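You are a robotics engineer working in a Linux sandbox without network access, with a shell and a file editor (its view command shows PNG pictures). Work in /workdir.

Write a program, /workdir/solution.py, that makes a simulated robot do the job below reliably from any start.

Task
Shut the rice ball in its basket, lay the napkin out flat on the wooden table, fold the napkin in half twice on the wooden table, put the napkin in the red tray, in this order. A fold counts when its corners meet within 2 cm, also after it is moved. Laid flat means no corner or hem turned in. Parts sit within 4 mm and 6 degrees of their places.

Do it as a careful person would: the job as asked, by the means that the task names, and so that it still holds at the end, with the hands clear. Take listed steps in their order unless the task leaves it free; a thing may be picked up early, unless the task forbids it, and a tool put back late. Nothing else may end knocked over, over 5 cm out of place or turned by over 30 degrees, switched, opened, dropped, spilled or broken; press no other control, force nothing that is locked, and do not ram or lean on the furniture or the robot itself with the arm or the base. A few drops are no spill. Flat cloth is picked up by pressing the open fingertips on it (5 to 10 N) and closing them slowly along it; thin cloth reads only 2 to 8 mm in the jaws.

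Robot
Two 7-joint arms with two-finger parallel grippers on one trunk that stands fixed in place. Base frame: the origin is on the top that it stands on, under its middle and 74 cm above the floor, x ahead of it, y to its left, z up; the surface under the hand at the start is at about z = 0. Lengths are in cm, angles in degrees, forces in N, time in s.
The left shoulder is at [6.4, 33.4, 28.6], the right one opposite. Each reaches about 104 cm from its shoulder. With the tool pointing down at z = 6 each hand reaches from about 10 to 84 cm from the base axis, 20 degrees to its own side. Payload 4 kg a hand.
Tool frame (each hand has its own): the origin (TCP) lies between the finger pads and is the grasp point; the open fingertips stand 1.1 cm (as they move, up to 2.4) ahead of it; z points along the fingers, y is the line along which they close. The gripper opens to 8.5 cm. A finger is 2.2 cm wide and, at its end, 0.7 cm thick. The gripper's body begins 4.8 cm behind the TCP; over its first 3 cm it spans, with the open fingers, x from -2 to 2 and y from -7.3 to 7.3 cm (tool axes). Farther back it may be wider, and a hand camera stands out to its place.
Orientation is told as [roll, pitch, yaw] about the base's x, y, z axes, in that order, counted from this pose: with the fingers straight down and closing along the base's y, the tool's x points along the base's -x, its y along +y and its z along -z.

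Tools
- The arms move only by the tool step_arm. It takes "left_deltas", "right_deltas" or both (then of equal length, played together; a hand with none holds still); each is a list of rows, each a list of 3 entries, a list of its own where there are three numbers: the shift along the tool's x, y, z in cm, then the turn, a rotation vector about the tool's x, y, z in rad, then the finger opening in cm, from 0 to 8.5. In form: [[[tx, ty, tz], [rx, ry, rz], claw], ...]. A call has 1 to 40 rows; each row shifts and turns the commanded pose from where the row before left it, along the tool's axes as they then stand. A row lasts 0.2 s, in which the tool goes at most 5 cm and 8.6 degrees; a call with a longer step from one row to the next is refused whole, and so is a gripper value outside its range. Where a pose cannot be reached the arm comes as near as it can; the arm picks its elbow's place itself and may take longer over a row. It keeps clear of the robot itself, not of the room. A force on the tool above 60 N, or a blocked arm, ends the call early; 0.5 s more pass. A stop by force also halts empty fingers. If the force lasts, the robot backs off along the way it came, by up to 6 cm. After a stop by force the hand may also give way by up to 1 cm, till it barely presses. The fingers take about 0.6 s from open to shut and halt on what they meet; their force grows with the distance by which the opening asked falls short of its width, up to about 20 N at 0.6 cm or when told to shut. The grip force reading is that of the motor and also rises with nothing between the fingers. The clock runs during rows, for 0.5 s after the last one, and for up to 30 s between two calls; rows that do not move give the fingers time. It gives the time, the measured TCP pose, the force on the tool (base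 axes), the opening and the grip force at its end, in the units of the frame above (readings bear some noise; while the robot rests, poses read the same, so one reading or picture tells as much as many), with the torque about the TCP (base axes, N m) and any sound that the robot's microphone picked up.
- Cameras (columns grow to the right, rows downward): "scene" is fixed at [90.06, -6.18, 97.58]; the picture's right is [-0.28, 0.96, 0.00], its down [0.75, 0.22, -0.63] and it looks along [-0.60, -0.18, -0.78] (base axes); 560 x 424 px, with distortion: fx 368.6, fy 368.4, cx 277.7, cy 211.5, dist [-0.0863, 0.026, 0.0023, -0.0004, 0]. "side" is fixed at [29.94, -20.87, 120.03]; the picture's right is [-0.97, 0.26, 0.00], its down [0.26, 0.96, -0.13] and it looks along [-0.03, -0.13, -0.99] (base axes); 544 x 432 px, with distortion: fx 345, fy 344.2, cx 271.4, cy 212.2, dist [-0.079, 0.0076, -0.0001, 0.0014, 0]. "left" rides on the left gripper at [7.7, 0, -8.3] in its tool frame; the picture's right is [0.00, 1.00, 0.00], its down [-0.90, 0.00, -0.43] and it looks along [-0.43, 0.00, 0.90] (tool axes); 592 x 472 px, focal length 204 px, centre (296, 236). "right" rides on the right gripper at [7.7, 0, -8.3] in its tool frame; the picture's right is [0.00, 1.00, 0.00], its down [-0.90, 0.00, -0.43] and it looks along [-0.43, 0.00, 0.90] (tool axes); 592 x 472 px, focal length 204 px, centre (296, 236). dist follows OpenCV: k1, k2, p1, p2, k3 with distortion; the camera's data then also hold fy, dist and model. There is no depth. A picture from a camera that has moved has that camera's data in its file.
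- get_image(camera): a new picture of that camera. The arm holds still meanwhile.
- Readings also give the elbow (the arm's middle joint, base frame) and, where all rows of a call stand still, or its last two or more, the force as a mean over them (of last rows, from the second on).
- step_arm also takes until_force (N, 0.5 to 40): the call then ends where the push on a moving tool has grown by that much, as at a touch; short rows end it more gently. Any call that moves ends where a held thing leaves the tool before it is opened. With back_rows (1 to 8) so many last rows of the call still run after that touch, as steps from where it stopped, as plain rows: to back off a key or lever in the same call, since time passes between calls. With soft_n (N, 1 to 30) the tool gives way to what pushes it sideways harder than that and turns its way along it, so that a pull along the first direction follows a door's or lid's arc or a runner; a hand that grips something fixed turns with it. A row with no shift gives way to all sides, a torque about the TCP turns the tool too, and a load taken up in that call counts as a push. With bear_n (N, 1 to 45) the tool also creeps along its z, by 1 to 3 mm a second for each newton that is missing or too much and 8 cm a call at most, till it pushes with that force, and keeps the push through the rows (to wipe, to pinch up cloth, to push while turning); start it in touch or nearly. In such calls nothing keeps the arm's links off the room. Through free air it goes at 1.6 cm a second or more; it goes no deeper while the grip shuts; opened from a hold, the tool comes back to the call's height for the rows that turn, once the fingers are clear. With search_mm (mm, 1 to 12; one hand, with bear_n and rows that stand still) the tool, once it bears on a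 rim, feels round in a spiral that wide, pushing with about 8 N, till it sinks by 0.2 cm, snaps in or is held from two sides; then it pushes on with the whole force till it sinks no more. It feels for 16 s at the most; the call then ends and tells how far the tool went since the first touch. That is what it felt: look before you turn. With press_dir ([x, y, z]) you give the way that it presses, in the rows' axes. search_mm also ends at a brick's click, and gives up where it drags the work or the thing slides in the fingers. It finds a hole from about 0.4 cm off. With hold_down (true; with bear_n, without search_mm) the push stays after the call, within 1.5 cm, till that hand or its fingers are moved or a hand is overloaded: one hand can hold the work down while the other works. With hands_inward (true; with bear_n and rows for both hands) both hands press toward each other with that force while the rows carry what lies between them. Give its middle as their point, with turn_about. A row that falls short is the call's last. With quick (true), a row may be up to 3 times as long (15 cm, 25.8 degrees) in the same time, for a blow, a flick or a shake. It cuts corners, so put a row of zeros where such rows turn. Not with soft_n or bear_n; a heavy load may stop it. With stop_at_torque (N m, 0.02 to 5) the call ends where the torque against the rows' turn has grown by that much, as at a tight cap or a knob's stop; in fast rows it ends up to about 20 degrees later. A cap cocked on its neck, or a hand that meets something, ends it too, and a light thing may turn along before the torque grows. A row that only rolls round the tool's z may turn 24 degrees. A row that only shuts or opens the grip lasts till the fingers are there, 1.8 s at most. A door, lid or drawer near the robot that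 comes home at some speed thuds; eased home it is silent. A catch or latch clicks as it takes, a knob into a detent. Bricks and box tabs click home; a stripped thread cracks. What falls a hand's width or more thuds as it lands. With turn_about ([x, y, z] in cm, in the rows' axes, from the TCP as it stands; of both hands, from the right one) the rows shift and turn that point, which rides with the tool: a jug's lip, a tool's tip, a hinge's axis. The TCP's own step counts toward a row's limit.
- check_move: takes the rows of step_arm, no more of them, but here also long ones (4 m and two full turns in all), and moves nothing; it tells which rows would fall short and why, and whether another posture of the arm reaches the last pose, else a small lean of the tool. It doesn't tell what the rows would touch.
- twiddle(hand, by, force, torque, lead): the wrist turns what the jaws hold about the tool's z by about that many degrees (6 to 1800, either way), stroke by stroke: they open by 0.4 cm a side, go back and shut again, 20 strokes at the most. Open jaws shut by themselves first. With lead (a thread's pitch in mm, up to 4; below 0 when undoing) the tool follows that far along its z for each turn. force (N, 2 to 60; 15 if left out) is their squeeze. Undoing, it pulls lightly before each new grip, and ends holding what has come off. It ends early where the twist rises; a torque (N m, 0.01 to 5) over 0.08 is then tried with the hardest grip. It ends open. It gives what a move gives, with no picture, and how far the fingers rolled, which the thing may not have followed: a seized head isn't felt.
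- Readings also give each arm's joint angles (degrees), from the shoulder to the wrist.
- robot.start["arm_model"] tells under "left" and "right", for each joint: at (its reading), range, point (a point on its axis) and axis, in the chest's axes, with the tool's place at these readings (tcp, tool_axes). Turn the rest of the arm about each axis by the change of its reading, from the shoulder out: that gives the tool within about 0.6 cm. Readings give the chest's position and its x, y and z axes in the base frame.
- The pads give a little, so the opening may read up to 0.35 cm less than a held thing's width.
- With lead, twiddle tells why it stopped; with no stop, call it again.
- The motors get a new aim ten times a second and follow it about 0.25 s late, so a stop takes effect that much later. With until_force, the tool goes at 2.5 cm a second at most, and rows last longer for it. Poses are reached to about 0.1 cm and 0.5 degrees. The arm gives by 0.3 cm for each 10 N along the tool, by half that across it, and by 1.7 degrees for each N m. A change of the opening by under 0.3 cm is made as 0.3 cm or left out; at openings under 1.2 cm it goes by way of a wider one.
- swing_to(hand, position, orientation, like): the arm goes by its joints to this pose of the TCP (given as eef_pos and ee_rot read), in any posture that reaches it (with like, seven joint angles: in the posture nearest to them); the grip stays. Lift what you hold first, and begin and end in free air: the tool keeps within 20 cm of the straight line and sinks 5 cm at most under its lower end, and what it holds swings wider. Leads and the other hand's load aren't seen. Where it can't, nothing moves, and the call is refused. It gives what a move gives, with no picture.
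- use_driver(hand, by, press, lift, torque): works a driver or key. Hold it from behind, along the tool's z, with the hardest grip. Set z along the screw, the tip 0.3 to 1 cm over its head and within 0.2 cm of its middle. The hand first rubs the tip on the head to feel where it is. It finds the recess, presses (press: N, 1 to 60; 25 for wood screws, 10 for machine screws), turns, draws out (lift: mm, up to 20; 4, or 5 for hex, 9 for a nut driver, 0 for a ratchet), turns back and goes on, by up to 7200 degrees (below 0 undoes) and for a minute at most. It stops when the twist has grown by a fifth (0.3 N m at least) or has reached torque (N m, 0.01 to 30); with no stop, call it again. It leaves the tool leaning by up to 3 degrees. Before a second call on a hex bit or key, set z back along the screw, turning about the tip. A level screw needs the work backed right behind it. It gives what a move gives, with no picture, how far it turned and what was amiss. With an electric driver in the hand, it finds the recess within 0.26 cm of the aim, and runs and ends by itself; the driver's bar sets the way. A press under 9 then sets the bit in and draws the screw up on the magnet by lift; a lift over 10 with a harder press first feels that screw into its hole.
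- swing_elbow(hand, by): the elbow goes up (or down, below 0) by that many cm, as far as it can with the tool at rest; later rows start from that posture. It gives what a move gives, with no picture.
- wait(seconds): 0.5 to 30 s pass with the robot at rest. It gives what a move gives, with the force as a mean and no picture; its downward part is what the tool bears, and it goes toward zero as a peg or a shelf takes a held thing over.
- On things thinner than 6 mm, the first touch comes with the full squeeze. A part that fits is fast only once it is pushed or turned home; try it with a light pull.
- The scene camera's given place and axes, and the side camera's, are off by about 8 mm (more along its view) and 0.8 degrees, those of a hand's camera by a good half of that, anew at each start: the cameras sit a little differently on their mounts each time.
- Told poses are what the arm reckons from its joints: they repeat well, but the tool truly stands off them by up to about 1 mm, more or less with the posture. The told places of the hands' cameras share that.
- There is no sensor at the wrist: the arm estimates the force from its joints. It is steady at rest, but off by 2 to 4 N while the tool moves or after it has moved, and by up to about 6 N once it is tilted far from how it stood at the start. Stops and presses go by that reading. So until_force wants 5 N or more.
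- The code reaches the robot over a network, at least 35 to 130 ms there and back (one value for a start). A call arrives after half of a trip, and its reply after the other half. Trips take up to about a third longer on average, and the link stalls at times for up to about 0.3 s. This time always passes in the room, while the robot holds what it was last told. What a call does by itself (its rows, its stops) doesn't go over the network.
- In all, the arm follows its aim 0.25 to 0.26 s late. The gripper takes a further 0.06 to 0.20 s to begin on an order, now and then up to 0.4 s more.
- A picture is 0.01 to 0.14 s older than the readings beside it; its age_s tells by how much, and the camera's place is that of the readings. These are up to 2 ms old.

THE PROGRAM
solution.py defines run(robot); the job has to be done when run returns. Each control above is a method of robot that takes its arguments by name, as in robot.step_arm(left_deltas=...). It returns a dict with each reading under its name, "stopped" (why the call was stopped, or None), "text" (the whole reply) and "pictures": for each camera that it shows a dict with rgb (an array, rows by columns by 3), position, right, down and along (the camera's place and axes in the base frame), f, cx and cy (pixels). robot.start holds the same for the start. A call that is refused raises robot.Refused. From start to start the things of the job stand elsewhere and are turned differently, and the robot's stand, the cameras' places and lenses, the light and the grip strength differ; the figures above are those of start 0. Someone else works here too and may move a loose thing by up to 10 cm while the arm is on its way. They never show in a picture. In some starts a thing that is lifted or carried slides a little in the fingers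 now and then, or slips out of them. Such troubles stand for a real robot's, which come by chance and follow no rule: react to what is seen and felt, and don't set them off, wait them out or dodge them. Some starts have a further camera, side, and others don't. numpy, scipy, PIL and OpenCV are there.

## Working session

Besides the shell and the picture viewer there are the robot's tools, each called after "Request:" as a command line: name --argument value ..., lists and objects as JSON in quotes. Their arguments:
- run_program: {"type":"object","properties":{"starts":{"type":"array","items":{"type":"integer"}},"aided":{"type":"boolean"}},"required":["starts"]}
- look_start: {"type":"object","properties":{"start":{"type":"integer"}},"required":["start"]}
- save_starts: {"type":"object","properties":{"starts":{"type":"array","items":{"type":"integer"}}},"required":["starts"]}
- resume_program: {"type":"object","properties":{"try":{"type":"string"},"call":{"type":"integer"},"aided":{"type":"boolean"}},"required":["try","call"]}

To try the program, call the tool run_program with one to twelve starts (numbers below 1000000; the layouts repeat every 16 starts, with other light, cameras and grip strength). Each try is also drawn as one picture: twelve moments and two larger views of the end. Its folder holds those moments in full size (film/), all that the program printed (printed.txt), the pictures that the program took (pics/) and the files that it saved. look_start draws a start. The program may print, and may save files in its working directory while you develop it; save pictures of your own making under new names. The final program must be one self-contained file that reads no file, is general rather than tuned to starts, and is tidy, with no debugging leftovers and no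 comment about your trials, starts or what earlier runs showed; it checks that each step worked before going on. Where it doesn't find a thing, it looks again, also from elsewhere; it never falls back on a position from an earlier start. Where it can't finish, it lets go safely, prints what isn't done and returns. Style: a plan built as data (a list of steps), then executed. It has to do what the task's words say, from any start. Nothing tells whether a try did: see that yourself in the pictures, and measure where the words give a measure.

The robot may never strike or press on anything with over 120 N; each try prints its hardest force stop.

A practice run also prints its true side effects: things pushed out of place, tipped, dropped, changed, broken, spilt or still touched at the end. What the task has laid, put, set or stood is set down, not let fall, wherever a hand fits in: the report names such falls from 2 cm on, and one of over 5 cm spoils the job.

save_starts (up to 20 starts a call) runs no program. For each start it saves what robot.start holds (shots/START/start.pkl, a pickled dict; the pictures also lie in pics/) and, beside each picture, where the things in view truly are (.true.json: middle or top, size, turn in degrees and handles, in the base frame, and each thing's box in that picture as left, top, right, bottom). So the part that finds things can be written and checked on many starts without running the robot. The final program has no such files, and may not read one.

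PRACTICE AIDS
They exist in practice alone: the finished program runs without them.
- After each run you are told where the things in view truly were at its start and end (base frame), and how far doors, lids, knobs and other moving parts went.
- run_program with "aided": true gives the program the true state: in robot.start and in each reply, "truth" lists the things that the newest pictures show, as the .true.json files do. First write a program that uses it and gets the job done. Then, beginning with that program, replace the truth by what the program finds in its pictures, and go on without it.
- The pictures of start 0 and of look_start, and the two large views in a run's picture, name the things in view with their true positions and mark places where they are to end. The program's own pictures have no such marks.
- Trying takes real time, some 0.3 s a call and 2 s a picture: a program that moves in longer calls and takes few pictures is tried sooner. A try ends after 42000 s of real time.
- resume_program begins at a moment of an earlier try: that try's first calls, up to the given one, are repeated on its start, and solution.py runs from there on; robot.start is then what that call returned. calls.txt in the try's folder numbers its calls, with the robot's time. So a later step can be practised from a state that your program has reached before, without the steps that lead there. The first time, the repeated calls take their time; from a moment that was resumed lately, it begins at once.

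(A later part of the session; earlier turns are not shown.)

```bash
cd /workdir && cat dev/k1.py dev/e7.py dev/hooks.py dev/build.sh dev/sum.sh dev/draw.py dev/pm.py
```

```text
def tip_reach(gap): return SHUT_TIP - 1.3 * (gap / 8.5) ** 3
def reachable(rig, hand, xy, height, yaw, lean=(0., 0.), level=False, beyond=(0., 0.)):
    arm = rig.arms[hand]; way = unit(arm.base - np.asarray(xy)[:2])
    if level: way = toward(yaw) * np.sign(way @ toward(yaw))
    for extra in range(0, 31, 2):
        at = tip_pose(xy, height, yaw, np.asarray(lean) + way * extra)
        if min(arm.stretch(at), arm.stretch(at.shifted(beyond))) > 25.5: break
    return at
def pick_yaw(rig, hand, xy, yaw, turn=0., end=None):
    arm = rig.arms[hand]; now = rig.pose(hand).yaw
    def worth(y):
        a = arm.unwind(pose(xy, 5, y)); b = pose(xy if end is None else end, 5, a.yaw + turn)
        return min(arm.wrist_room(a), arm.wrist_room(b), 45) - 0.05 * abs(a.yaw - now), a.yaw
    return max(worth(yaw), worth(yaw + 180))[1]
def travel_all(rig, goals, gap=None, over=10.):
    goals = {h: rig.arms[h].unwind(g) for h, g in goals.items()}
    easy = all(abs(g.yaw - rig.pose(h).yaw) <= 100 and rig.elbow_sag(h) <= 12 for h, g in goals.items())
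    if easy and len(goals) > 1:
        ways = {h: [rig.pose(h).at_height(max(over, rig.pose(h).p[2])), g.at_height(max(over, g.p[2])), g] for h, g in goals.items()}
        if rig.sweep(ways, 4.8, gap=gap): return True
    return all([rig.travel(h, g, gap=gap, over=over) for h, g in goals.items()])
def pinch(rig, grips, opening=5., press=7.):
    travel_all(rig, {h: g.shifted(z=4) for h, g in grips.items()}, gap=opening)
    rig.sweep({h: [g.shifted(z=0.4 - SHUT_TIP + tip_reach(opening))] for h, g in grips.items()}, 2.5)
    bias = {h: float(np.clip(rig.force(h)[2], -2, 5)) for h in grips}
    groups = [list(grips)] if np.ptp(list(bias.values())) < 3 else [[h] for h in grips]
    for hands in groups:
        force = press + float(np.mean([bias[h] for h in hands]))
        rig.fingers(hands, [opening] * 5, bear_n=force)
        if not rig.fingers(hands, list(np.arange(opening - 0.7, 1.1, -0.7)) + [0, 0], bear_n=force):
            rig.fingers(hands, [0, 0], bear_n=force)
    log('   PINCH', [rig.gap(h) for h in grips], 'bias', list(bias.values())); nap('pinched')
    return held(rig, grips)
def held(rig, hands): return all(rig.gap(h) > 0.08 for h in hands)
class Pair:
    def __init__(s, rig, splay=0.):
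        s.rig = rig; s.splay = splay; s.sync()
        s.turn = {h: rig.pose(h).yaw - s.line for h in HANDS}
    def sync(s):
        a, b = (s.rig.pose(h).tips for h in HANDS)
        s.mid, s.line, s.width = (a + b)[:2] / 2, wrap(heading(b - a) + 90) - 90, dist(a, b)
    def poses(s, mid, height, line=None, width=None, pitch=0., **o):
        line = s.line if line is None else line; width = s.width if width is None else width
        e = toward(line)
        return {h: reachable(s.rig, h, np.asarray(mid) - k * e * width / 2, height, line + s.turn[h], k * e * s.splay + left_of(e) * pitch, **o) for h, k in (('left', 1), ('right', -1))}
    def sweep(s, stations, speed=3.5, **o):
        ok = s.rig.sweep({h: [st[h] for st in stations] for h in HANDS}, speed, **o); s.sync(); return ok
    def hang(s, mid, height, line, width):
        mid = np.asarray(mid, float)
        ok = s.sweep([s.poses(s.mid + (mid - s.mid) * a, height * b, s.line + (line - s.line) * a, s.width + (width - s.width) * c) for a, b, c in ((0, .12, 0), (.3, .6, .5), (.7, .95, 1), (1, 1, 1))], 4)
        for h in HANDS: s.rig.raise_elbow(h)
        s.height = height; nap('hung'); return ok
    def tighten(s, most):
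        w0 = s.width; s.sweep([s.poses(s.mid, s.height, width=most)], 0.4, until_force=6.)
        log('   TIGHT from', w0, 'to', s.width, 'most', most, s.rig.state['stopped'], [s.rig.gap(h) for h in HANDS], [s.rig.force(h) for h in HANDS])
        if s.rig.state['stopped']: s.width -= 1.0
    def lay(s, way, run, end=0.3, pitch=0., speed=3., **o):
        d = left_of(toward(s.line)) * way; H = s.height; m = s.mid
        st = [s.poses(m + d * 3, H - 1.5), s.poses(m + d * (run / 2 + 1), H / 2 + .5, pitch=way * pitch / 2), s.poses(m + d * (run - .5), end + 2.5, pitch=way * pitch, **o), s.poses(m + d * run, end, pitch=way * pitch, **o)]
        ok = s.sweep(st, speed); nap('laid'); return ok
def lift_off(rig, hands, z=9): rig.sweep({h: [rig.pose(h).shifted(z=z)] for h in hands}, 4)
def let_go(rig, hands, gap=4): rig.fingers(hands, [2, gap]); lift_off(rig, hands)
def spread(rig, ways, opening=5.5, extra=1.5, press=4.):
    rig.fingers(ways, [0] * 4, bear_n=press)
    gaps = list(np.linspace(1.3, opening, 7)) + [opening] * 3; shifts = list(np.diff([0] + gaps[:7]) / 2) + [extra / 3] * 3
    rows = {h: [[(rig.pose(h).axes.T @ np.r_[d * t, 0]).tolist(), [0, 0, 0], float(g)] for g, t in zip(gaps, shifts)] for h, d in ways.items()}
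    rig.asked.update({h: opening for h in ways}); rig.play(rows, bear_n=press); nap('spread')
def look_pose(rig, hand, xy, height, yaw=None):
    arm = rig.arms[hand]
    if yaw is None:
        b = arm.bearing(xy); yaw = float(np.clip(rig.pose(hand).yaw, b + 50, b + 310)); yaw = 90 * round(yaw / 90) if arm.wrist_room(pose(xy, 5, 90 * round(yaw / 90))) > 25 else yaw
    at = pose(xy, height, yaw, -8 * toward(yaw)); return at._replace(p=at.p - at.axes @ CAMERA_ON_TOOL)
class W: pass
def see(rig, hand, centre, half, name):
    v = TopView(rig.picture(hand), centre, half); g = v.grid
    cl = Cloth.find(v, (g[..., 0] < W.front) & (g[..., 1] > W.right) & (g[..., 1] < W.rim))
    nap(name)
    if cl: cv2.imwrite(name + '.png', draw(cl, own())); log('   SEE', name, 'area %.2f' % (cl.area / NAPKIN ** 2), [(round(c.match, 2), c.blue) for c in cl.corners[:4]])
    return cl
def park(rig, hand): return look_pose(rig, hand, [36, 26 if hand == 'left' else -30], 33)
def overview(rig, name, centre=None, height=43, half=26):
    centre = np.array([W.front - 20, W.yc]) if centre is None else centre
    L = rig.pose('left')
    travel_all(rig, {'left': pose([38, 24], 24, float(np.clip(L.yaw, 40, 290))), 'right': look_pose(rig, 'right', centre, height)})
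    return see(rig, 'right', centre, half, name)
def slide_tray(rig, to, turn):
    tr = TRUTH['red tray']; c = np.array(tr['centre'][:2]); a = wrap(tr['yaw'], 90); p = c - toward(a + 90) * 12.3
    rig.travel('left', pose(p, 7, a + 180), gap=4); rig.go('left', pose(p, 3.4, a + 180), speed=2.5)
    rig.fingers(['left'], [0, 0])
    rig.go('left', pose(np.array(to) - toward(turn + 90) * 12.3, 3.4, 180 + turn), speed=3)
    rig.fingers(['left'], [4]); lift_off(rig, ['left']); log('   TRAY', TRUTH['red tray']['centre'], TRUTH['red tray']['yaw'])
def corner_grip(rig, hand, tip, hem, side, turn, end, along=1.8, inset=3.5):
    p = tip + hem * along + side * inset; ridge = heading(hem)
    return reachable(rig, hand, p, 0, pick_yaw(rig, hand, p, ridge, turn, end), level=True)
def lay_curtain(rig, way, width, most, how):
    pr = Pair(rig); L = 29.; far = W.front - 2.5 - (NAPKIN if way > 0 else 0)
    pr.hang([far - 3 * way, W.yc], L + 3, -90, width)
    if most: pr.tighten(most)
    else: rig.wait(0.5)
    if not held(rig, HANDS): log('   LOST')
    o = dict(level=True, beyond=(4.5 * way, 0.)); pr.lay(way, L + 3, pitch=20 if how == 2 else 0, **o)
    if how == 2: pr.sweep([pr.poses(pr.mid, 0.3, **o)])
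    rig.picture('left')
    if how: spread(rig, {h: np.array([way, 0.]) for h in HANDS}); rig.picture('left'); lift_off(rig, HANDS)
    else: let_go(rig, HANDS)
def untangle(rig, V, centre, tag):
    rig.travel('right', look_pose(rig, 'right', centre, 34, 90 if centre[1] < -45 else None))
    cl = see(rig, 'right', centre, 22, tag + 'a')
    cs = [c for c in cl.corners if c.tip[1] > W.right + 8]
    c = max(cs, key=lambda c: c.match)
    i = np.argmin(np.linalg.norm(cl.outline - c.tip, axis=1)); n = len(cl.outline); opts = []
    for sgn, d, blue in ((1, c.u, c.blue[0]), (-1, c.v, c.blue[1])):
        pts = cl.outline[(i + sgn * np.arange(int(V['q'] * 10) - 25, int(V['q'] * 10) + 25)) % n]; m, e = fit_line(pts)
        opts.append(((m - c.tip) @ d - 2 * abs(cross(d, m - c.tip)) + 5 * e @ d, m, e, left_of(e) * sgn, blue))
    _, m, e, f, blue = max(opts, key=lambda o: o[0])
    q = m + f * (1.8 if V['Q'] == 'H' else 3.5); yaw = pick_yaw(rig, 'right', q, heading(f if V['Q'] == 'H' else e))
    g = reachable(rig, 'right', q, 0, yaw, level=True); log('   Q', q, 'blue', blue)
    if not pinch(rig, {'right': g}): let_go(rig, ['right']); return False
    way = [pose(q, 20, yaw), pose(q + [5, 5], 50, yaw), pose([28, -50], 52, (yaw + 180) / 2), pose([33, -25], 50, 180)] if q[1] < -45 else [pose(q, 20, yaw), pose(q, 46, yaw)]
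    for k, y in enumerate((180, 120, 240)):
        rig.go('right', *way, tip_pose([32, 7], 44, y), speed=4.5); nap('hang'); rig.raise_elbow('right')
        if not held(rig, ['right']): let_go(rig, ['right']); return False
        rig.go('right', tip_pose([32, 1], 39, y), tip_pose([32, -28], 11, y), tip_pose([32, -36], 8, y), speed=3)
        rig.travel('left', look_pose(rig, 'left', [32, -3], 30, 90))
        cl = see(rig, 'left', [32, -5], 22, tag + 'b%d' % k); R = rig.pose('right').tips
        far = np.linalg.norm(cl.outline - R[:2], axis=1); cs = [c for c in cl.corners if dist(c.tip, R[:2]) > far.max() - 7]
        if cs and cs[0].match > 0.75 or k == 2: break
        rig.travel('left', pose([36, 28], 24, 90)); way = [tip_pose([32, -25], 30, y)]
    c = cs[0]
    first = c.blue[0] != blue if c.blue[0] != c.blue[1] else c.u[0] < c.v[0]
    hem, side = (c.u, c.v) if first else (c.v, c.u)
    way = 1 if hem[0] < side[0] else -1
    turn = wrap(-90 - heading(hem)); log('   A', c.match, c.blue, 'way', way, 'turn', turn)
    if V['A'] == 'P': g = corner_grip(rig, 'left', c.tip, hem, side, turn, [35, 12])
    else: p = c.tip + unit(c.u + c.v) * 4.5; g = reachable(rig, 'left', p, 0, pick_yaw(rig, 'left', p, heading(c.u + c.v), turn, [35, 12]))
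    if not pinch(rig, {'left': g}):
        rig.fingers(['left'], [5])
        if not pinch(rig, {'left': g}, 5.5, 9): let_go(rig, HANDS); return False
    pr = Pair(rig); pr.hang([19 if way > 0 else W.front - 3, W.yc], 29, -90, pr.width); pr.tighten(38)
    if not held(rig, HANDS): pr.lay(way, 30, 1.5); let_go(rig, HANDS); return False
    pr.lay(way, W.front - 25, 1.5); let_go(rig, ['right'])
    cen = np.array([W.front - 20, W.yc]); rig.travel('right', look_pose(rig, 'right', cen + [0, -7], 36))
    cl = see(rig, 'right', cen, 26, tag + 'c'); A = rig.pose('left').tips[:2]
    cs = [c for c in cl.corners if 22 < dist(c.tip, A) < 36 and (A - c.tip)[0] * way > 12]
    if not cs: let_go(rig, ['left']); return False
    c = cs[0]; hem, side = (c.u, c.v) if c.u @ (A - c.tip) > c.v @ (A - c.tip) else (c.v, c.u)
    g = corner_grip(rig, 'right', c.tip, hem, side, wrap(90 - heading(hem)), [35, -18]); log('   D', c.match, c.blue)
    if not pinch(rig, {'right': g}):
        rig.fingers(['right'], [5])
        if not pinch(rig, {'right': g}, 5.5, 9): let_go(rig, HANDS); return False
    lay_curtain(rig, -way, 26, 32.5, V['R']); return True
def lay_again(rig, cl, how):
    Q = cl.quad(); opts = []
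    cs = [cl.corner_at(p) for p in Q]; sc = [c.match if c else 0 for c in cs]
    for i in range(4):
        j = (i + 1) % 4; e = unit(Q[j] - Q[i])
        if abs(e[1]) > 0.65 and dist(Q[i], Q[j]) > 22: opts.append((2 * min(sc[i], sc[j]) + sc[i] + sc[j], i, j, e))
    if not opts: return False
    _, i, j, e = max(opts, key=lambda o: o[0]); way = 1 if e[1] > 0 else -1; G = {}
    for k, sgn, other in ((i, 1, i - 1), (j, -1, (j + 1) % 4)):
        h = 'left' if sgn * way < 0 else 'right'
        if sc[k] > 0.6: tip, hem, side = cs[k].tip, *((cs[k].u, cs[k].v) if sgn > 0 else (cs[k].v, cs[k].u))
        else: tip, hem, side = Q[k], e * sgn, unit(Q[other] - Q[k])
        for step in np.arange(0, 5, 0.5):
            g = corner_grip(rig, h, tip + unit(hem + side) * step, hem, side, wrap(90 - heading(e), 180), [35, 12 if h == 'left' else -18])
            if cl.inside(g.tips[:2] + np.outer([-2.6, 2.6], g.axes[:2, 1])).min() > 0.3: break
        G[h] = g
    log('   AGAIN', sc[i], sc[j], 'way', way)
    if not pinch(rig, G): let_go(rig, HANDS); return True
    clean = min(sc[i], sc[j]) > 0.7
    lay_curtain(rig, way, 30.8 if clean else dist(G['left'].tips, G['right'].tips), None if clean else 32, how); return True
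def is_flat():
    oc = own(); sides = [dist(oc[i], oc[i - 1]) for i in range(4)]
    log('   FLAT?', TRUTH['napkin']['lies_open'], np.array(sides), 'top', TRUTH['napkin']['top_z'])
    return TRUTH['napkin']['lies_open'] >= 0.93 and min(sides) > 33
def drape(rig, ends, inset, opening, splay, line, start, way, run, pitch, end=0.4):
    a, b = ends; e = unit(b - a); G = {}
    for h, p, k in (('left', a, 1), ('right', b, -1)):
        p = p + e * k * inset; yaw = heading(e * k) if splay else pick_yaw(rig, h, p, heading(e))
        G[h] = reachable(rig, h, p, 0, yaw, e * k * splay, level=True)
    if not pinch(rig, G, opening): let_go(rig, HANDS); return False
    rig.picture('right')
    pr = Pair(rig, splay); pr.hang(start, NAPKIN / 2 - opening / 2 + 2.5, line, pr.width); rig.wait(0.5); rig.picture('scene')
    log('   HELD', [rig.gap(h) for h in HANDS])
    pr.lay(way, run, end, pitch, 2.5); d = left_of(toward(pr.line)) * way; rig.picture('right')
    rig.fingers(HANDS, [1.5]); nap('opened')
    rig.sweep({h: [rig.pose(h).shifted(d * 1.5, 1.5), rig.pose(h).shifted(d * 3, 5), rig.pose(h).shifted(d * 3, 12)] for h in HANDS}, 2.5, gap=2.5); return True
def mismatch(tag, pairs):
    oc = own(); log('   MISS', tag, [round(dist(oc[i], oc[j]), 1) for i, j in pairs], 'top', TRUTH['napkin']['top_z'])
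def run(robot):
    robot=Spy(robot); rig=Rig(robot); L=layout(); T=TRUTH
    V=dict(Q='HP'[L%2],q=(9,12)[(L//2)%2],R=L%3,A='PD'[(L//4)%2],op=(5,6.5)[(L//2)%2],pitch=(0,-25)[L%2]); log('VARIANT',L,V)
    tb=T['wooden table']['top']; W.front=tb[0]+39; W.right=tb[1]-69.5; edge=tb[1]+69.5
    slide_tray(rig,[min(T['red tray']['centre'][0],36),edge-14.5],0); W.rim=edge-27.2; W.yc=min(-2,W.rim-20.5)
    rig.travel('left',pose([36,28],24,100))
    flat=False; centre=np.array(T['napkin']['centre'][:2]); cl=None; passes=0
    for k in range(4):
        if cl is not None and cl.area>0.62*NAPKIN**2 and lay_again(rig,cl,(V['R']+passes)%3 if passes else V['R']): passes+=1
        elif k<3: untangle(rig,V,centre,'u%d'%k)
        else: break
        centre=np.array(T['napkin']['centre'][:2])
        if centre[1]<-45: continue
        cl=overview(rig,'o%d'%k); flat=is_flat()
        if flat: break
    log('FLAT',flat,robot.n)
    if flat or (cl is not None and T['napkin']['lies_open']>0.85):
        oc=own()[:,:2]; o=np.argsort(oc[:,0]); rear,frt=o[:2],o[2:]
        rear=sorted(rear,key=lambda i:oc[i,1]); frt=sorted(frt,key=lambda i:oc[i,1]); P1=[rear,frt]
        def on_hem(p,e):
            s=np.arange(-3,5,.1); ins=cl.inside(p+np.outer(s,e))>0; return p+e*s[np.argmax(ins)]
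        a,b=oc[rear].mean(0),oc[frt].mean(0); e=unit(b-a); a,b=on_hem(a,e),on_hem(b,-e)
        if drape(rig,(a,b),1.8,V['op'],0,0,[W.front-21,-22],1,21,V['pitch']):
            cl=overview(rig,'f1',np.array([W.front-21,-8])); mismatch('fold1',P1)
            Q=cl.quad(); o=np.argsort(Q[:,1]); a,b=Q[o[2:]].mean(0),Q[o[:2]].mean(0); xm=(own()[rear,0].mean()+own()[frt,0].mean())/2
            a[0]+=xm-(a[0]+b[0])/2; b[0]=2*xm-a[0]; e=unit(b-a); a,b=on_hem(a,e),on_hem(b,-e)
            if drape(rig,(a,b),1.8,V['op'],8,-90,[22,-15],1,21,V['pitch']):
                cl=overview(rig,'f2',np.array([36,-15]),30,15); ALL=[(i,j) for i in range(4) for j in range(i)]; mismatch('fold2',ALL)
                slide_tray(rig,[36,12],0); W.rim=60; rig.travel('left',pose([38,24],20,180))
                Q=cl.quad(); o=np.argsort(Q[:,0]); f=sorted(Q[o[2:]],key=lambda p:-p[1]); e=unit(f[1]-f[0]); n=left_of(e)*(V['op']/2+1.0)
                if drape(rig,(f[0]-n,f[1]-n),1.8,V['op'],8,-90,[24.5,12],1,20.5-V['op']/2-1,V['pitch']*.6,0.9):
                    overview(rig,'f3',np.array([36,12]),30,15); mismatch('tray',ALL)
    log('real',_time.time()-robot.t0)


# ---- dev overlay
import time as _time, json as _json, builtins as _b
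_LOG=open('log.txt','a')
def log(*a):
    _LOG.write(' '.join(str(np.round(x,1).tolist()) if isinstance(x,np.ndarray) else ('%.2f'%x if isinstance(x,float) else str(x)) for x in a).replace(', ',',')+'\n'); _LOG.flush()
TRUTH={}
class Spy:
    def __init__(s,r):
        s.r=r; s.Refused=r.Refused; s.start=r.start; s.n=0; s.t0=_time.time(); s.keep(r.start)
    def keep(s,o):
        for x in o.get('truth') or []: TRUTH[x['name']]=x
    def __getattr__(s,name):
        f=getattr(s.r,name)
        def call(**kw):
            s.n+=1
            try: o=f(**kw)
            except s.Refused as e:
                log('#%d'%s.n,name,'REFUSED',str(e)[:200]); raise
            s.keep(o)
            if name=='get_image':
                p=o['pictures'][kw['camera']]
                cv2.imwrite('p%03d_%s.png'%(s.n,kw['camera']),p['rgb'][...,::-1])
                _json.dump({'cam':{k:(v.tolist() if isinstance(v,np.ndarray) else v) for k,v in p.items() if k!='rgb'},'truth':TRUTH,'state':{k:v for k,v in getattr(s,'last',s.start).items() if k.startswith(('left_','right_'))}},open('p%03d_%s.json'%(s.n,kw['camera']),'w'))
                log('#%d'%s.n,'pic',kw['camera'])
            elif name!='check_move':
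                s.last=o
                hs=[h for h in HANDS if h+'_deltas' in kw or kw.get('hand')==h]
                extra=[l for l in o['text'].split('\n') if not l.startswith(('left_','right_','chest','time_s','left joints','right joints'))]
                log('#%d t=%.1f %s'%(s.n,o['time_s'],name[:5]),*['%s %s %s g%.2f/%.0f F%s el%s j7=%.0f'%(h[0].upper(),np.round(o[h+'_eef_pos'],1).tolist(),np.round(o[h+'_ee_rot']).astype(int).tolist(),o[h+'_finger_gap'],o[h+'_grasp_force'],np.round(o[h+'_force']).astype(int).tolist(),np.round(o[h+'_elbow']).astype(int).tolist(),o[h+'_joint angles'][6]) for h in hs],'!! '+' / '.join(extra)[:260] if extra else '')
            return o
        return call
def nap(tag=''):
    n=TRUTH.get('napkin')
    if n: log('   NAP',tag,n['own_corners'],n['lies_open'],'top',n['top_z'])
def own(): return np.array(TRUTH['napkin']['own_corners'],float)
LAY=[[42.8, -52.2], [45.5, -45.8], [43.6, -55.7], [45.6, -49.8], [45.1, -48.1], [50.1, -52.0], [46.8, -57.5], [46.9, -50.3], [43.1, -49.0], [47.6, -50.3], [46.6, -53.7], [43.1, -51.7], [50.1, -47.3], [44.1, -49.5], [44.6, -47.0], [50.4, -50.7]]
def layout():
    return int(np.argmin(np.linalg.norm(np.array(LAY)-TRUTH['rice basket']['centre'][:2],axis=1)))
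#!/bin/bash
cd /workdir; cat src/10* src/20* src/30* src/35* dev/hooks.py dev/draw.py "$@" > solution.py; python3 -m py_compile solution.py && python3 -m pyflakes solution.py 2>/dev/null | head
#!/bin/bash
# sum.sh run pattern
for d in $(ls -d /workdir/runs/$1_start* | sort -V); do echo -n "${d##*start}: "; grep -E "$2" $d/log.txt | sed -E 's/^ +//; s/array//g' | cut -c1-${3:-70} | tr '\n' '|'; echo; done
def draw(cl,extra=(),marks=()):
    t=cl.view; im=t.rgb[...,::-1].copy()
    cv2.drawContours(im,cv2.findContours(cl.mask.astype(np.uint8),cv2.RETR_EXTERNAL,cv2.CHAIN_APPROX_NONE)[0],-1,(0,255,0),1)
    I=lambda p:tuple(int(x) for x in t.pixels(p).round())
    for c in cl.corners:
        col=(255,0,255) if c.match>0.7 else (0,200,255)
        for d in (c.u,c.v): cv2.line(im,I(c.tip),I(c.tip+d*5),col,1)
        if c.match>0.45: cv2.putText(im,'%.2f'%c.match,I(c.tip+[-.5,0]),0,.55,(0,0,0),1)
    for i,c in enumerate(extra): cv2.circle(im,I(c),3,(0,0,255),-1); cv2.putText(im,str(i),I(np.array(c[:2])+[1.8,.3]),0,.6,(0,0,255),2)
    for c in marks: cv2.drawMarker(im,I(c),(0,160,0),0,12,2)
    return im
def load(f):
    import json
    d=json.load(open(f[:-4]+'.json')); p=d.get('cam',d); p['rgb']=cv2.imread(f)[...,::-1].copy(); p['position']=np.array(p['position'])
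    return p,d.get('truth'),d.get('state')
#!/usr/bin/env python3
"""pm.py out cols width files..."""
import sys,cv2,numpy as np,os
out,cols,w=sys.argv[1],int(sys.argv[2]),int(sys.argv[3])
ims=[]
h=None
for f in sys.argv[4:]:
    im=cv2.imread(f)
    if h is None: h=int(im.shape[0]*w/im.shape[1])
    im=cv2.resize(im,(w,h),interpolation=cv2.INTER_AREA if im.shape[1]>w else cv2.INTER_CUBIC)
    p=f.split('/'); lab=(p[1].split('_start')[-1]+' ' if p[0]=='runs' else '')+os.path.basename(f)[:-4]
    cv2.putText(im,lab,(3,14),0,0.5,(0,0,0),3); cv2.putText(im,lab,(3,14),0,0.5,(0,255,0),1)
    ims.append(im)
while len(ims)%cols: ims.append(np.zeros_like(ims[0]))
cv2.imwrite(out,np.vstack([np.hstack(ims[i:i+cols]) for i in range(0,len(ims),cols)]))
```

View /workdir/start0/pics/000_scene.png

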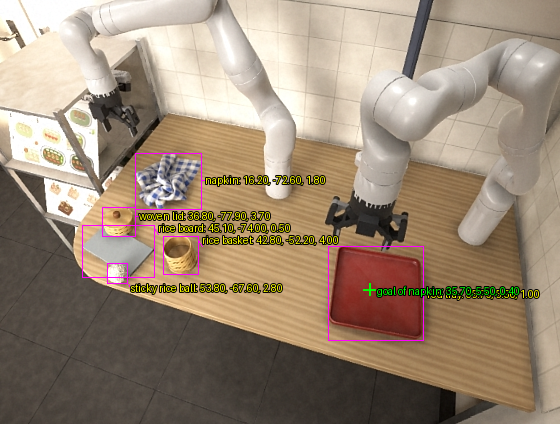

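```bash
cd /workdir && ls runs/008_start5 runs/008_start5/film runs/008_start5/pics | head -120; cat dev/mock.py; cat shots/0/pics/*scene*.true.json | head -c 3500
```

```text
runs/008_start5:
calls.txt
f1.png
f2.png
f3.png
film
film.png
log.txt
o0.png
p010_right.json
p010_right.png
p019_left.json
p019_left.png
p030_right.json
p030_right.png
p039_left.json
p039_left.png
p042_left.json
p042_left.png
p045_right.json
p045_right.png
p050_right.json
p050_right.png
p053_scene.json
p053_scene.png
p055_right.json
p055_right.png
p061_right.json
p061_right.png
p067_right.json
p067_right.png
p071_scene.json
p071_scene.png
p073_right.json
p073_right.png
p081_right.json
p081_right.png
p097_right.json
p097_right.png
p101_scene.json
p101_scene.png
p103_right.json
p103_right.png
p109_right.json
p109_right.png
pics
printed.txt
solution.py
u0a.png
u0b0.png
u0c.png

runs/008_start5/film:
00_0s.png
01_23s.png
02_42s.png
03_56s.png
04_82s.png
05_101s.png
06_119s.png
07_140s.png
08_169s.png
09_185s.png
10_230s.png
11_257s.png

runs/008_start5/pics:
000_left.json
000_left.png
000_right.json
000_right.png
000_scene.json
000_scene.png
000_side.json
000_side.png
013_right.json
013_right.png
026_left.json
026_left.png
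041_right.json
041_right.png
054_left.json
054_left.png
057_left.json
057_left.png
061_right.json
061_right.png
068_right.json
068_right.png
071_scene.json
071_scene.png
073_right.json
073_right.png
081_right.json
081_right.png
088_right.json
088_right.png
093_scene.json
093_scene.png
095_right.json
095_right.png
104_right.json
104_right.png
123_right.json
123_right.png
128_scene.json
128_scene.png
130_right.json
130_right.png
136_right.json
136_right.png
"""Kinematic stand-in that only exercises code paths: mock.py start"""
import pickle,sys,json,os,copy,numpy as np,cv2
from scipy.spatial.transform import Rotation as R
n=int(sys.argv[1]); src=open('/workdir/solution.py').read()
st=pickle.load(open('/workdir/shots/%d/start.pkl'%n,'rb'))
things={t['name']:t for f in ('scene','left','right') for t in json.load(open('/workdir/shots/%d/pics/000_%s.true.json'%(n,f)))['things']}
os.makedirs('/tmp/mock',exist_ok=True); os.chdir('/tmp/mock'); os.system('rm -f /tmp/mock/*')
G={}; exec(compile(src,'solution.py','exec'),G)
D=np.diag([-1.,1,-1])
class Robot:
    class Refused(Exception): pass
    def __init__(s):
        s.s={k:v for k,v in st.items() if k!='pictures'}; s.start=dict(st,truth=list(things.values())); s.c=np.array(things['napkin']['centre'][:2]); s.a=0.; s.n=0
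        s.arms={h:G['Arm'](st,h) for h in ('left','right')}
    def out(s):
        s.s['time_s']+=0.5; nap=things['napkin']; c,si=np.cos(s.a),np.sin(s.a)
        nap['own_corners']=[[*(s.c+17.5*np.array([c*a-si*b,si*a+c*b])).round(1).tolist(),0.1] for a,b in ((1,1),(-1,1),(-1,-1),(1,-1))]; nap['centre']=[*s.c,0]; nap['lies_open']=1.0 if s.s['time_s']>150 else 0.5
        return dict(copy.deepcopy(s.s),stopped=None,text='',truth=list(things.values()),pictures={})
    def put(s,h,p,M):
        s.s[h+'_eef_pos']=list(map(float,p)); s.s[h+'_ee_rot']=R.from_matrix(M@D).as_euler('xyz',degrees=True).tolist()
        a=s.arms[h]; b=a.bearing(p-M[:,2]*31); yaw=np.degrees(np.arctan2(-M[1,0],-M[0,0])); j=(yaw-b)%360-180
        if abs(j)>172: print('WRIST STOP',h,np.round(p),round(yaw),'call',s.n)
        if np.linalg.norm(p-M[:,2]*31-a.shoulder)<24.5: print('TOO NEAR',h,np.round(p),'call',s.n)
        s.s[h+'_joint angles']=[0]*6+[j*a.axes[0,2]]; s.s[h+'_elbow']=[*(a.base+0.3*((p-M[:,2]*31)[:2]-a.base)),60]
    def get(s,h): return np.array(s.s[h+'_eef_pos']),R.from_euler('xyz',s.s[h+'_ee_rot'],degrees=True).as_matrix()@D
    def step_arm(s,left_deltas=None,right_deltas=None,**o):
        s.n+=1; json.dumps([left_deltas,right_deltas,o])
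        if left_deltas and right_deltas: assert len(left_deltas)==len(right_deltas)
        for h,rows in (('left',left_deltas),('right',right_deltas)):
            if not rows: continue
            assert 1<=len(rows)<=40; p,M=s.get(h)
            for t,r,g in rows:
                assert np.linalg.norm(t)<=5 and np.linalg.norm(r)<=np.radians(8.6) and 0<=g<=8.5,(t,r,g)
                p=p+M@t; M=M@R.from_rotvec(r).as_matrix(); s.put(h,p,M)
                if h=='right' and g==0 and p[2]>40: s.c=np.array([things['wooden table']['top'][0]+19,-4])
            s.s[h+'_finger_gap']=max(g,0.2)
        if 'bear_n' in o: assert 1<=o['bear_n']<=45
        s.s['time_s']+=0.2*len(left_deltas or right_deltas); return s.out()
    def swing_to(s,hand,position,orientation,like=None):
        s.n+=1; print('swing',hand,'call',s.n); s.put(hand,np.array(position),R.from_euler('xyz',orientation,degrees=True).as_matrix()@D); s.s['time_s']+=6; return s.out()
    def swing_elbow(s,hand,by): s.n+=1; return s.out()
    def wait(s,seconds): s.n+=1; assert seconds>=.5; return s.out()
    def get_image(s,camera):
        s.n+=1; pic=dict(st['pictures'][camera])
        if camera in ('left','right'):
            p,M=s.get(camera); A=np.array([[0,1,0],[-.9026,0,-.4305],[-.4305,0,.9026]])@M.T; c=p+M@[7.7,0,-8.3]
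            v,u=np.mgrid[0:472,0:592]; d=np.stack([(u-296)/204,(v-236)/204,np.ones(u.shape)],-1)@A; P=c+d*(-c[2]/np.minimum(d[...,2:],-1e-3))
            q=(P[...,:2]-s.c+17.5)/1.75; ins=((q>0)&(q<20)).all(-1); k=(q//1%2).sum(-1).astype(int)
            im=np.where(ins[...,None],np.array([[235,232,225],[185,185,200],[70,95,175]])[k],[215,175,125]).astype(np.uint8)
            pic.update(rgb=cv2.GaussianBlur(im,(0,0),.7),position=c,right=A[0],down=A[1],along=A[2])
        return dict(s.out(),pictures={camera:pic})
r=Robot(); G['run'](r); print('done',r.s['time_s'],r.n)
{"time_s": 0.0, "things": [{"name": "rice basket", "centre": [42.8, -52.2, 4.0], "size": [9.0, 9.0, 8.0], "yaw": 108.0, "tilt": 0, "foot_top_z": [0.0, 8.0], "box": [163, 236, 198, 274]}, {"name": "sticky rice ball", "centre": [53.8, -67.6, 2.8], "size": [5.4, 5.4, 4.4], "yaw": 100.0, "tilt": 18, "foot_top_z": [-0.4, 6.0], "box": [107, 263, 127, 283]}, {"name": "woven lid", "centre": [36.8, -77.9, 3.7], "size": [9.4, 9.4, 6.0], "yaw": -43.0, "tilt": 10, "foot_top_z": [-0.3, 7.8], "box": [102, 207, 135, 236]}, {"name": "napkin", "centre": [16.2, -72.6, 1.8], "corners": [[25.5, -76.9, 1.8], [20.3, -62.1, 0.6], [0.8, -65.4, 0.2], [7.2, -82.6, 0.1]], "top_z": 5.9, "own_corners": [[19.8, -67.7, 0.1], [25.5, -76.9, 1.8], [16.2, -82.4, 0.1], [0.8, -65.4, 0.2]], "lies_open": 0.35, "box": [135, 153, 201, 209]}, {"name": "wooden table", "top": [16.5, -22.5, 0.0], "size": [139.0, 78.0], "yaw": -90.0}, {"name": "rice tray", "top": [35.7, 5.5, 0.4], "size": [24.2, 24.2], "yaw": 95.0}, {"name": "rice board", "centre": [45.1, -74.0, 0.5], "size": [21.0, 11.0, 1.0], "yaw": 78.0, "tilt": 0, "foot_top_z": [0.0, 1.0], "box": [82, 225, 154, 277]}, {"name": "red tray", "centre": [35.7, 5.5, 1.0], "size": [25.0, 25.0, 2.0], "yaw":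 95.0, "tilt": 0, "foot_top_z": [0.0, 2.0], "box": [328, 246, 423, 340]}]}
```

```bash
cd /workdir && dev/sum.sh 008 'VARIANT|FLAT\?|AGAIN' 60; ls runs/008_start{9,10,11}/o*.png; python3 dev/pm.py v/a.png 4 390 runs/008_start9/o*.png runs/008_start10/o*.png runs/008_start11/o*.png
```

```text
0: VARIANT 0 {'Q': 'H','q': 9,'R': 0,'A': 'P','op': 5,'pitch': |FLAT? 0.66 [33.5,22.3,34.5,13.7] top 2.70|AGAIN 0.91 0.91 way -1|FLAT? 0.92 [34.8,34.2,34.3,32.9] top 2.80|AGAIN 0.88 0.72 way 1|FLAT? 0.98 [34.8,33.3,35.5,34.7] top 1.20|
1: VARIANT 1 {'Q': 'P','q': 9,'R': 1,'A': 'P','op': 5,'pitch': |FLAT? 0.49 [31.1,33.9,22.1,32.8] top 2.80|FLAT? 0.34 [25.1,30.9,15.6,29.0] top 3.70|FLAT? 0.39 [32.7,28.4,23.2,20.7] top 4.10|
2: VARIANT 2 {'Q': 'H','q': 12,'R': 2,'A': 'P','op': 6.5,'pitch|
3: VARIANT 3 {'Q': 'P','q': 12,'R': 0,'A': 'P','op': 6.5,'pitch|FLAT? 0.72 [32.0,29.4,24.4,31.8] top 2.50|AGAIN 0.83 0.20 way 1|FLAT? 0.95 [33.8,33.9,34.1,34.2] top 1.90|
4: VARIANT 4 {'Q': 'H','q': 9,'R': 1,'A': 'D','op': 5,'pitch': |FLAT? 0.90 [34.5,34.3,29.4,34.9] top 2.20|AGAIN 0.79 0.88 way -1|FLAT? 0.97 [34.3,33.9,33.9,34.7] top 1.90|
5: VARIANT 5 {'Q': 'P','q': 9,'R': 2,'A': 'D','op': 5,'pitch': |FLAT? 0.94 [35.1,35.0,33.2,35.5] top 0.90|
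6: VARIANT 6 {'Q': 'H','q': 12,'R': 0,'A': 'D','op': 6.5,'pitch|FLAT? 0.26 [8.6,17.8,5.4,25.4] top 3.70|FLAT? 0.59 [18.9,5.7,31.5,30.9] top 2.60|AGAIN 0.12 0.62 way -1|FLAT? 0.53 [16.0,3.9,31.4,29.7] top 2.90|
7: VARIANT 7 {'Q': 'P','q': 12,'R': 1,'A': 'D','op': 6.5,'pitch|
8: VARIANT 8 {'Q': 'H','q': 9,'R': 2,'A': 'P','op': 5,'pitch': |FLAT? 0.96 [34.5,34.9,34.4,34.6] top 1.00|
9: VARIANT 9 {'Q': 'P','q': 9,'R': 0,'A': 'P','op': 5,'pitch': |FLAT? 0.87 [32.1,32.1,32.7,35.1] top 2.30|AGAIN 0.89 0.95 way 1|FLAT? 0.88 [31.4,34.0,30.3,34.7] top 2.70|AGAIN 0.73 0.54 way 1|FLAT? 0.84 [28.6,34.0,29.0,35.0] top 1.60|AGAIN 0.47 0.80 way -1|FLAT? 0.80 [19.5,31.3,30.8,35.1] top 2.10|
10: VARIANT 10 {'Q': 'H','q': 12,'R': 1,'A': 'P','op': 6.5,'pitc|FLAT? 0.84 [34.0,26.5,34.9,30.0] top 2.20|AGAIN 0.79 0.90 way 1|FLAT? 0.85 [34.0,27.1,35.1,28.9] top 2.60|AGAIN 0.70 0.71 way -1|FLAT? 0.92 [34.8,31.7,34.2,35.0] top 1.70|AGAIN 0.68 0.89 way 1|FLAT? 0.87 [34.1,25.8,35.0,34.0] top 1.90|
11: VARIANT 11 {'Q': 'P','q': 12,'R': 2,'A': 'P','op': 6.5,'pitc|FLAT? 0.94 [34.5,35.0,31.4,31.6] top 2.00|AGAIN 0.83 0.93 way -1|FLAT? 0.96 [33.5,35.3,31.8,34.7] top 1.60|AGAIN 0.83 0.86 way -1|FLAT? 0.94 [34.0,34.7,31.9,32.1] top 1.70|AGAIN 0.66 0.93 way 1|FLAT? 0.91 [35.0,35.4,31.6,32.3] top 2.90|
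runs/008_start10/o0.png
runs/008_start10/o1.png
runs/008_start10/o2.png
runs/008_start10/o3.png
runs/008_start11/o0.png
runs/008_start11/o1.png
runs/008_start11/o2.png
runs/008_start11/o3.png
runs/008_start9/o0.png
runs/008_start9/o1.png
runs/008_start9/o2.png
runs/008_start9/o3.png
```

View /workdir/v/a.png

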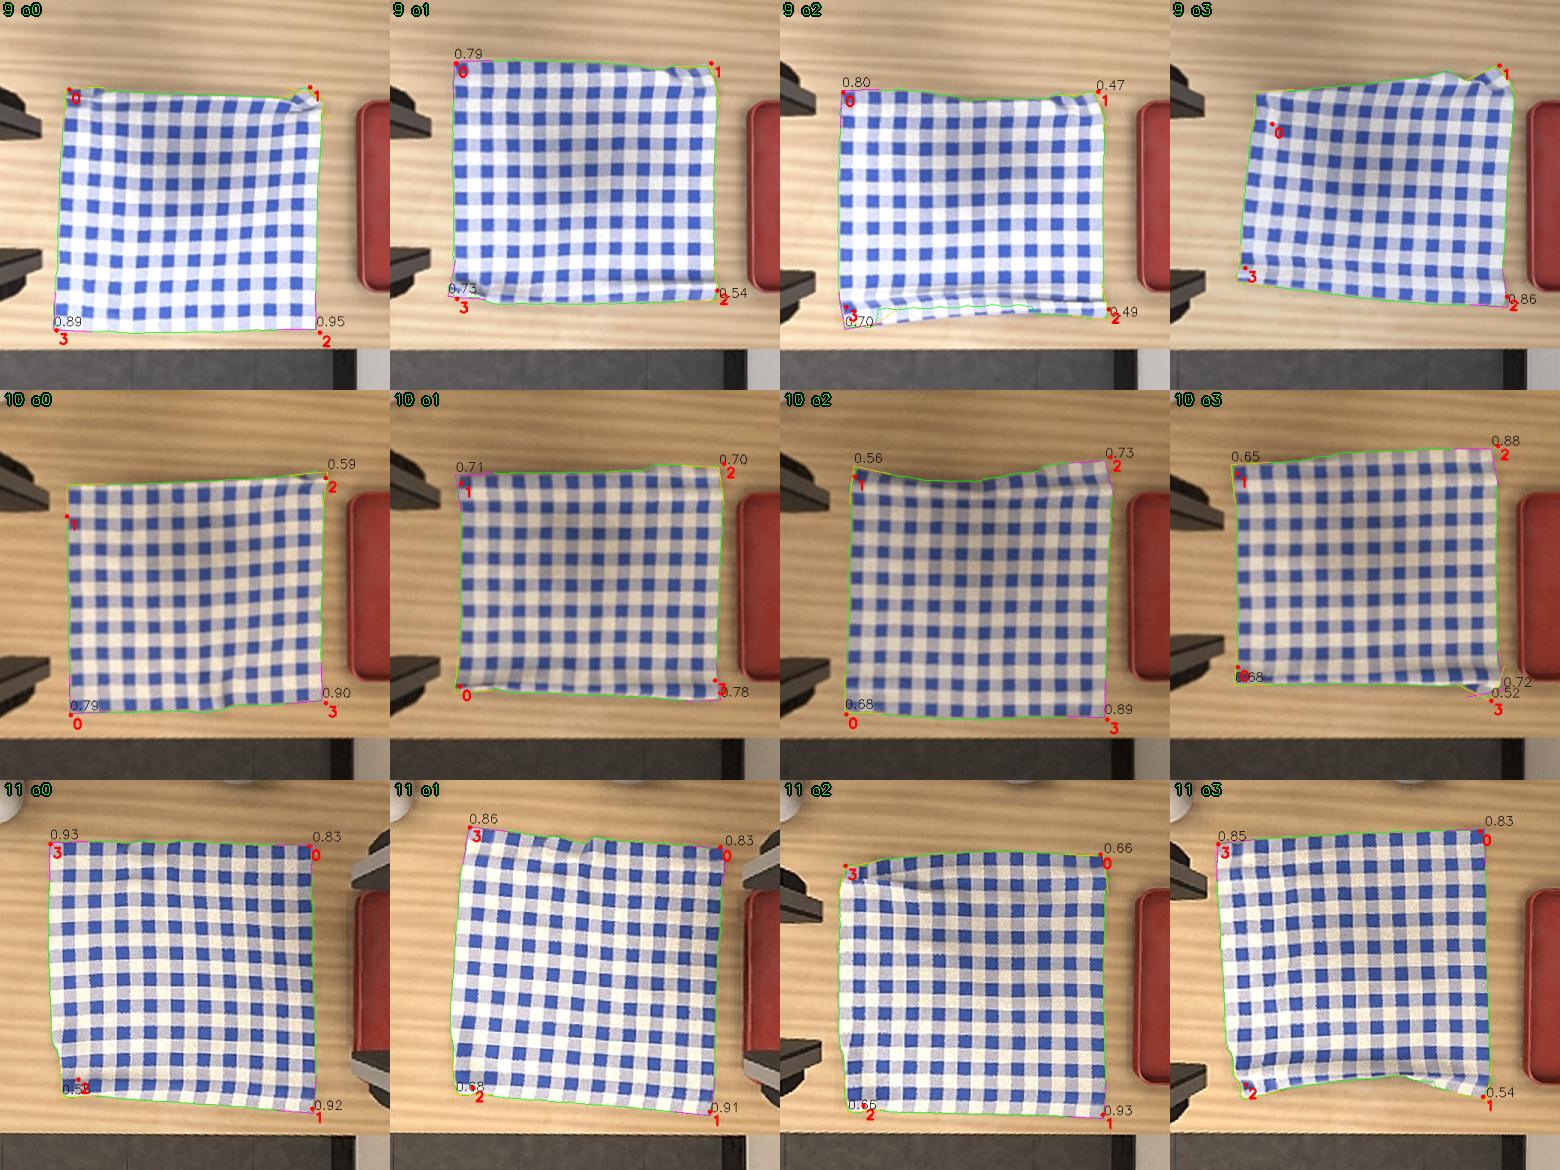

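```bash
cd /workdir && grep -E "NAP|PINCH|Q |A |D " runs/008_start11/log.txt | cut -c1-170 | head -30; python3 - <<'E'
import cv2,numpy as np,glob
ims=[]
for f in ['u0a','u0b0','u0c']:
    im=cv2.imread('runs/008_start11/%s.png'%f); ims.append(cv2.resize(im,(500,500)))
row2=[]
for f in ['o0','o1','o2']:
    im=cv2.imread('runs/008_start11/%s.png'%f)[320:445,50:175]; row2.append(cv2.resize(im,(500,500),interpolation=cv2.INTER_CUBIC))
cv2.imwrite('v/a.png',np.vstack([np.hstack(ims),np.hstack(row2)]))
E
```

```text
   NAP u0a [[14.1,-78.3,0.1],[18.7,-86.1,0.8],[10.6,-91.1,0.1],[-2.4,-70.8,0.1]] 0.28 top 5.50
   Q [9.1,-76.2] blue 1
   PINCH [0.5] bias [1.2]
   NAP pinched [[14.2,-78.2,0.1],[18.7,-86.1,0.8],[10.9,-90.9,0.1],[-1.6,-70.8,0.1]] 0.27 top 5.20
   NAP hang [[25.4,10.2,29.4],[26.7,9.5,11.7],[35.5,10.0,13.9],[36.8,4.3,34.8]] 0.10 top 46.90
   NAP u0b0 [[25.4,-22.0,2.2],[24.6,-9.2,0.5],[35.8,-10.7,0.2],[36.7,-36.4,0.1]] 0.30 top 10.70
   A 0.90 (1,0) way -1 turn -63.18
   PINCH [0.4] bias [1.8]
   NAP pinched [[25.4,-21.5,2.3],[24.0,-10.7,0.1],[35.8,-10.7,0.2],[36.7,-36.4,0.1]] 0.29 top 10.80
   NAP hung [[46.8,-3.2,23.7],[47.2,9.0,27.5],[48.1,-7.5,1.7],[50.4,-22.9,19.7]] 0.21 top 31.70
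   NAP laid [[27.8,-15.0,0.1],[21.8,12.9,0.3],[41.7,-5.2,0.1],[33.2,-27.5,0.8]] 0.60 top 4.70
   NAP u0c [[27.2,-13.5,0.1],[21.7,13.1,0.3],[42.0,-5.0,0.2],[32.7,-27.2,0.6]] 0.65 top 2.80
   D 0.84 (0,0)
   PINCH [0.36] bias [1.0]
   NAP pinched [[27.2,-13.5,0.1],[21.7,13.1,0.3],[43.9,-6.6,0.0],[33.8,-27.3,0.2]] 0.64 top 2.80
   NAP hung [[9.2,9.2,0.8],[11.0,8.5,30.8],[10.1,-18.8,31.6],[7.7,-23.9,0.9]] 0.11 top 33.80
   NAP laid [[11.7,9.6,0.6],[43.5,10.0,0.2],[42.0,-21.2,0.4],[11.5,-24.9,0.2]] 0.87 top 2.50
   NAP spread [[13.2,9.4,0.7],[48.4,9.9,0.2],[44.2,-21.5,0.1],[13.0,-25.0,0.2]] 0.94 top 2.00
   NAP o0 [[13.3,9.5,0.7],[48.3,9.9,0.3],[44.4,-21.3,0.1],[13.0,-25.0,0.2]] 0.94 top 2.00
   PINCH [1.12,0.22] bias [0.3,1.0]
   NAP pinched [[15.2,9.4,0.0],[46.6,9.5,0.3],[44.4,-21.4,0.1],[14.8,-24.8,0.1]] 0.89 top 2.10
   NAP hung [[50.5,11.2,30.2],[50.7,11.5,1.7],[49.6,-20.7,2.8],[48.8,-19.3,29.4]] 0.13 top 33.10
   NAP laid [[17.7,10.9,0.7],[49.0,11.7,0.3],[47.4,-19.6,0.1],[15.7,-19.3,0.1]] 0.90 top 2.30
   NAP spread [[13.4,12.1,0.6],[48.7,10.9,0.3],[45.5,-20.7,0.1],[10.8,-21.1,0.1]] 0.95 top 1.60
   NAP o1 [[13.4,12.3,0.6],[48.7,10.9,0.3],[45.5,-20.7,0.1],[10.8,-21.1,0.3]] 0.96 top 1.60
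   PINCH [1.12,0.25] bias [0.5,0.0]
   NAP pinched [[15.5,12.3,0.0],[46.8,10.5,0.3],[43.1,-21.0,0.1],[11.8,-20.4,0.1]] 0.90 top 1.90
   NAP hung [[50.1,10.9,30.4],[55.3,11.5,2.2],[52.3,-19.4,2.7],[49.0,-20.3,29.5]] 0.18 top 33.50
   NAP laid [[17.5,11.2,0.1],[49.1,11.3,0.3],[47.9,-20.6,0.1],[16.3,-21.7,0.1]] 0.90 top 1.90
   NAP o2 [[14.4,11.0,0.4],[49.1,11.3,0.3],[47.9,-20.6,0.1],[15.9,-23.0,0.1]] 0.94 top 1.70
```

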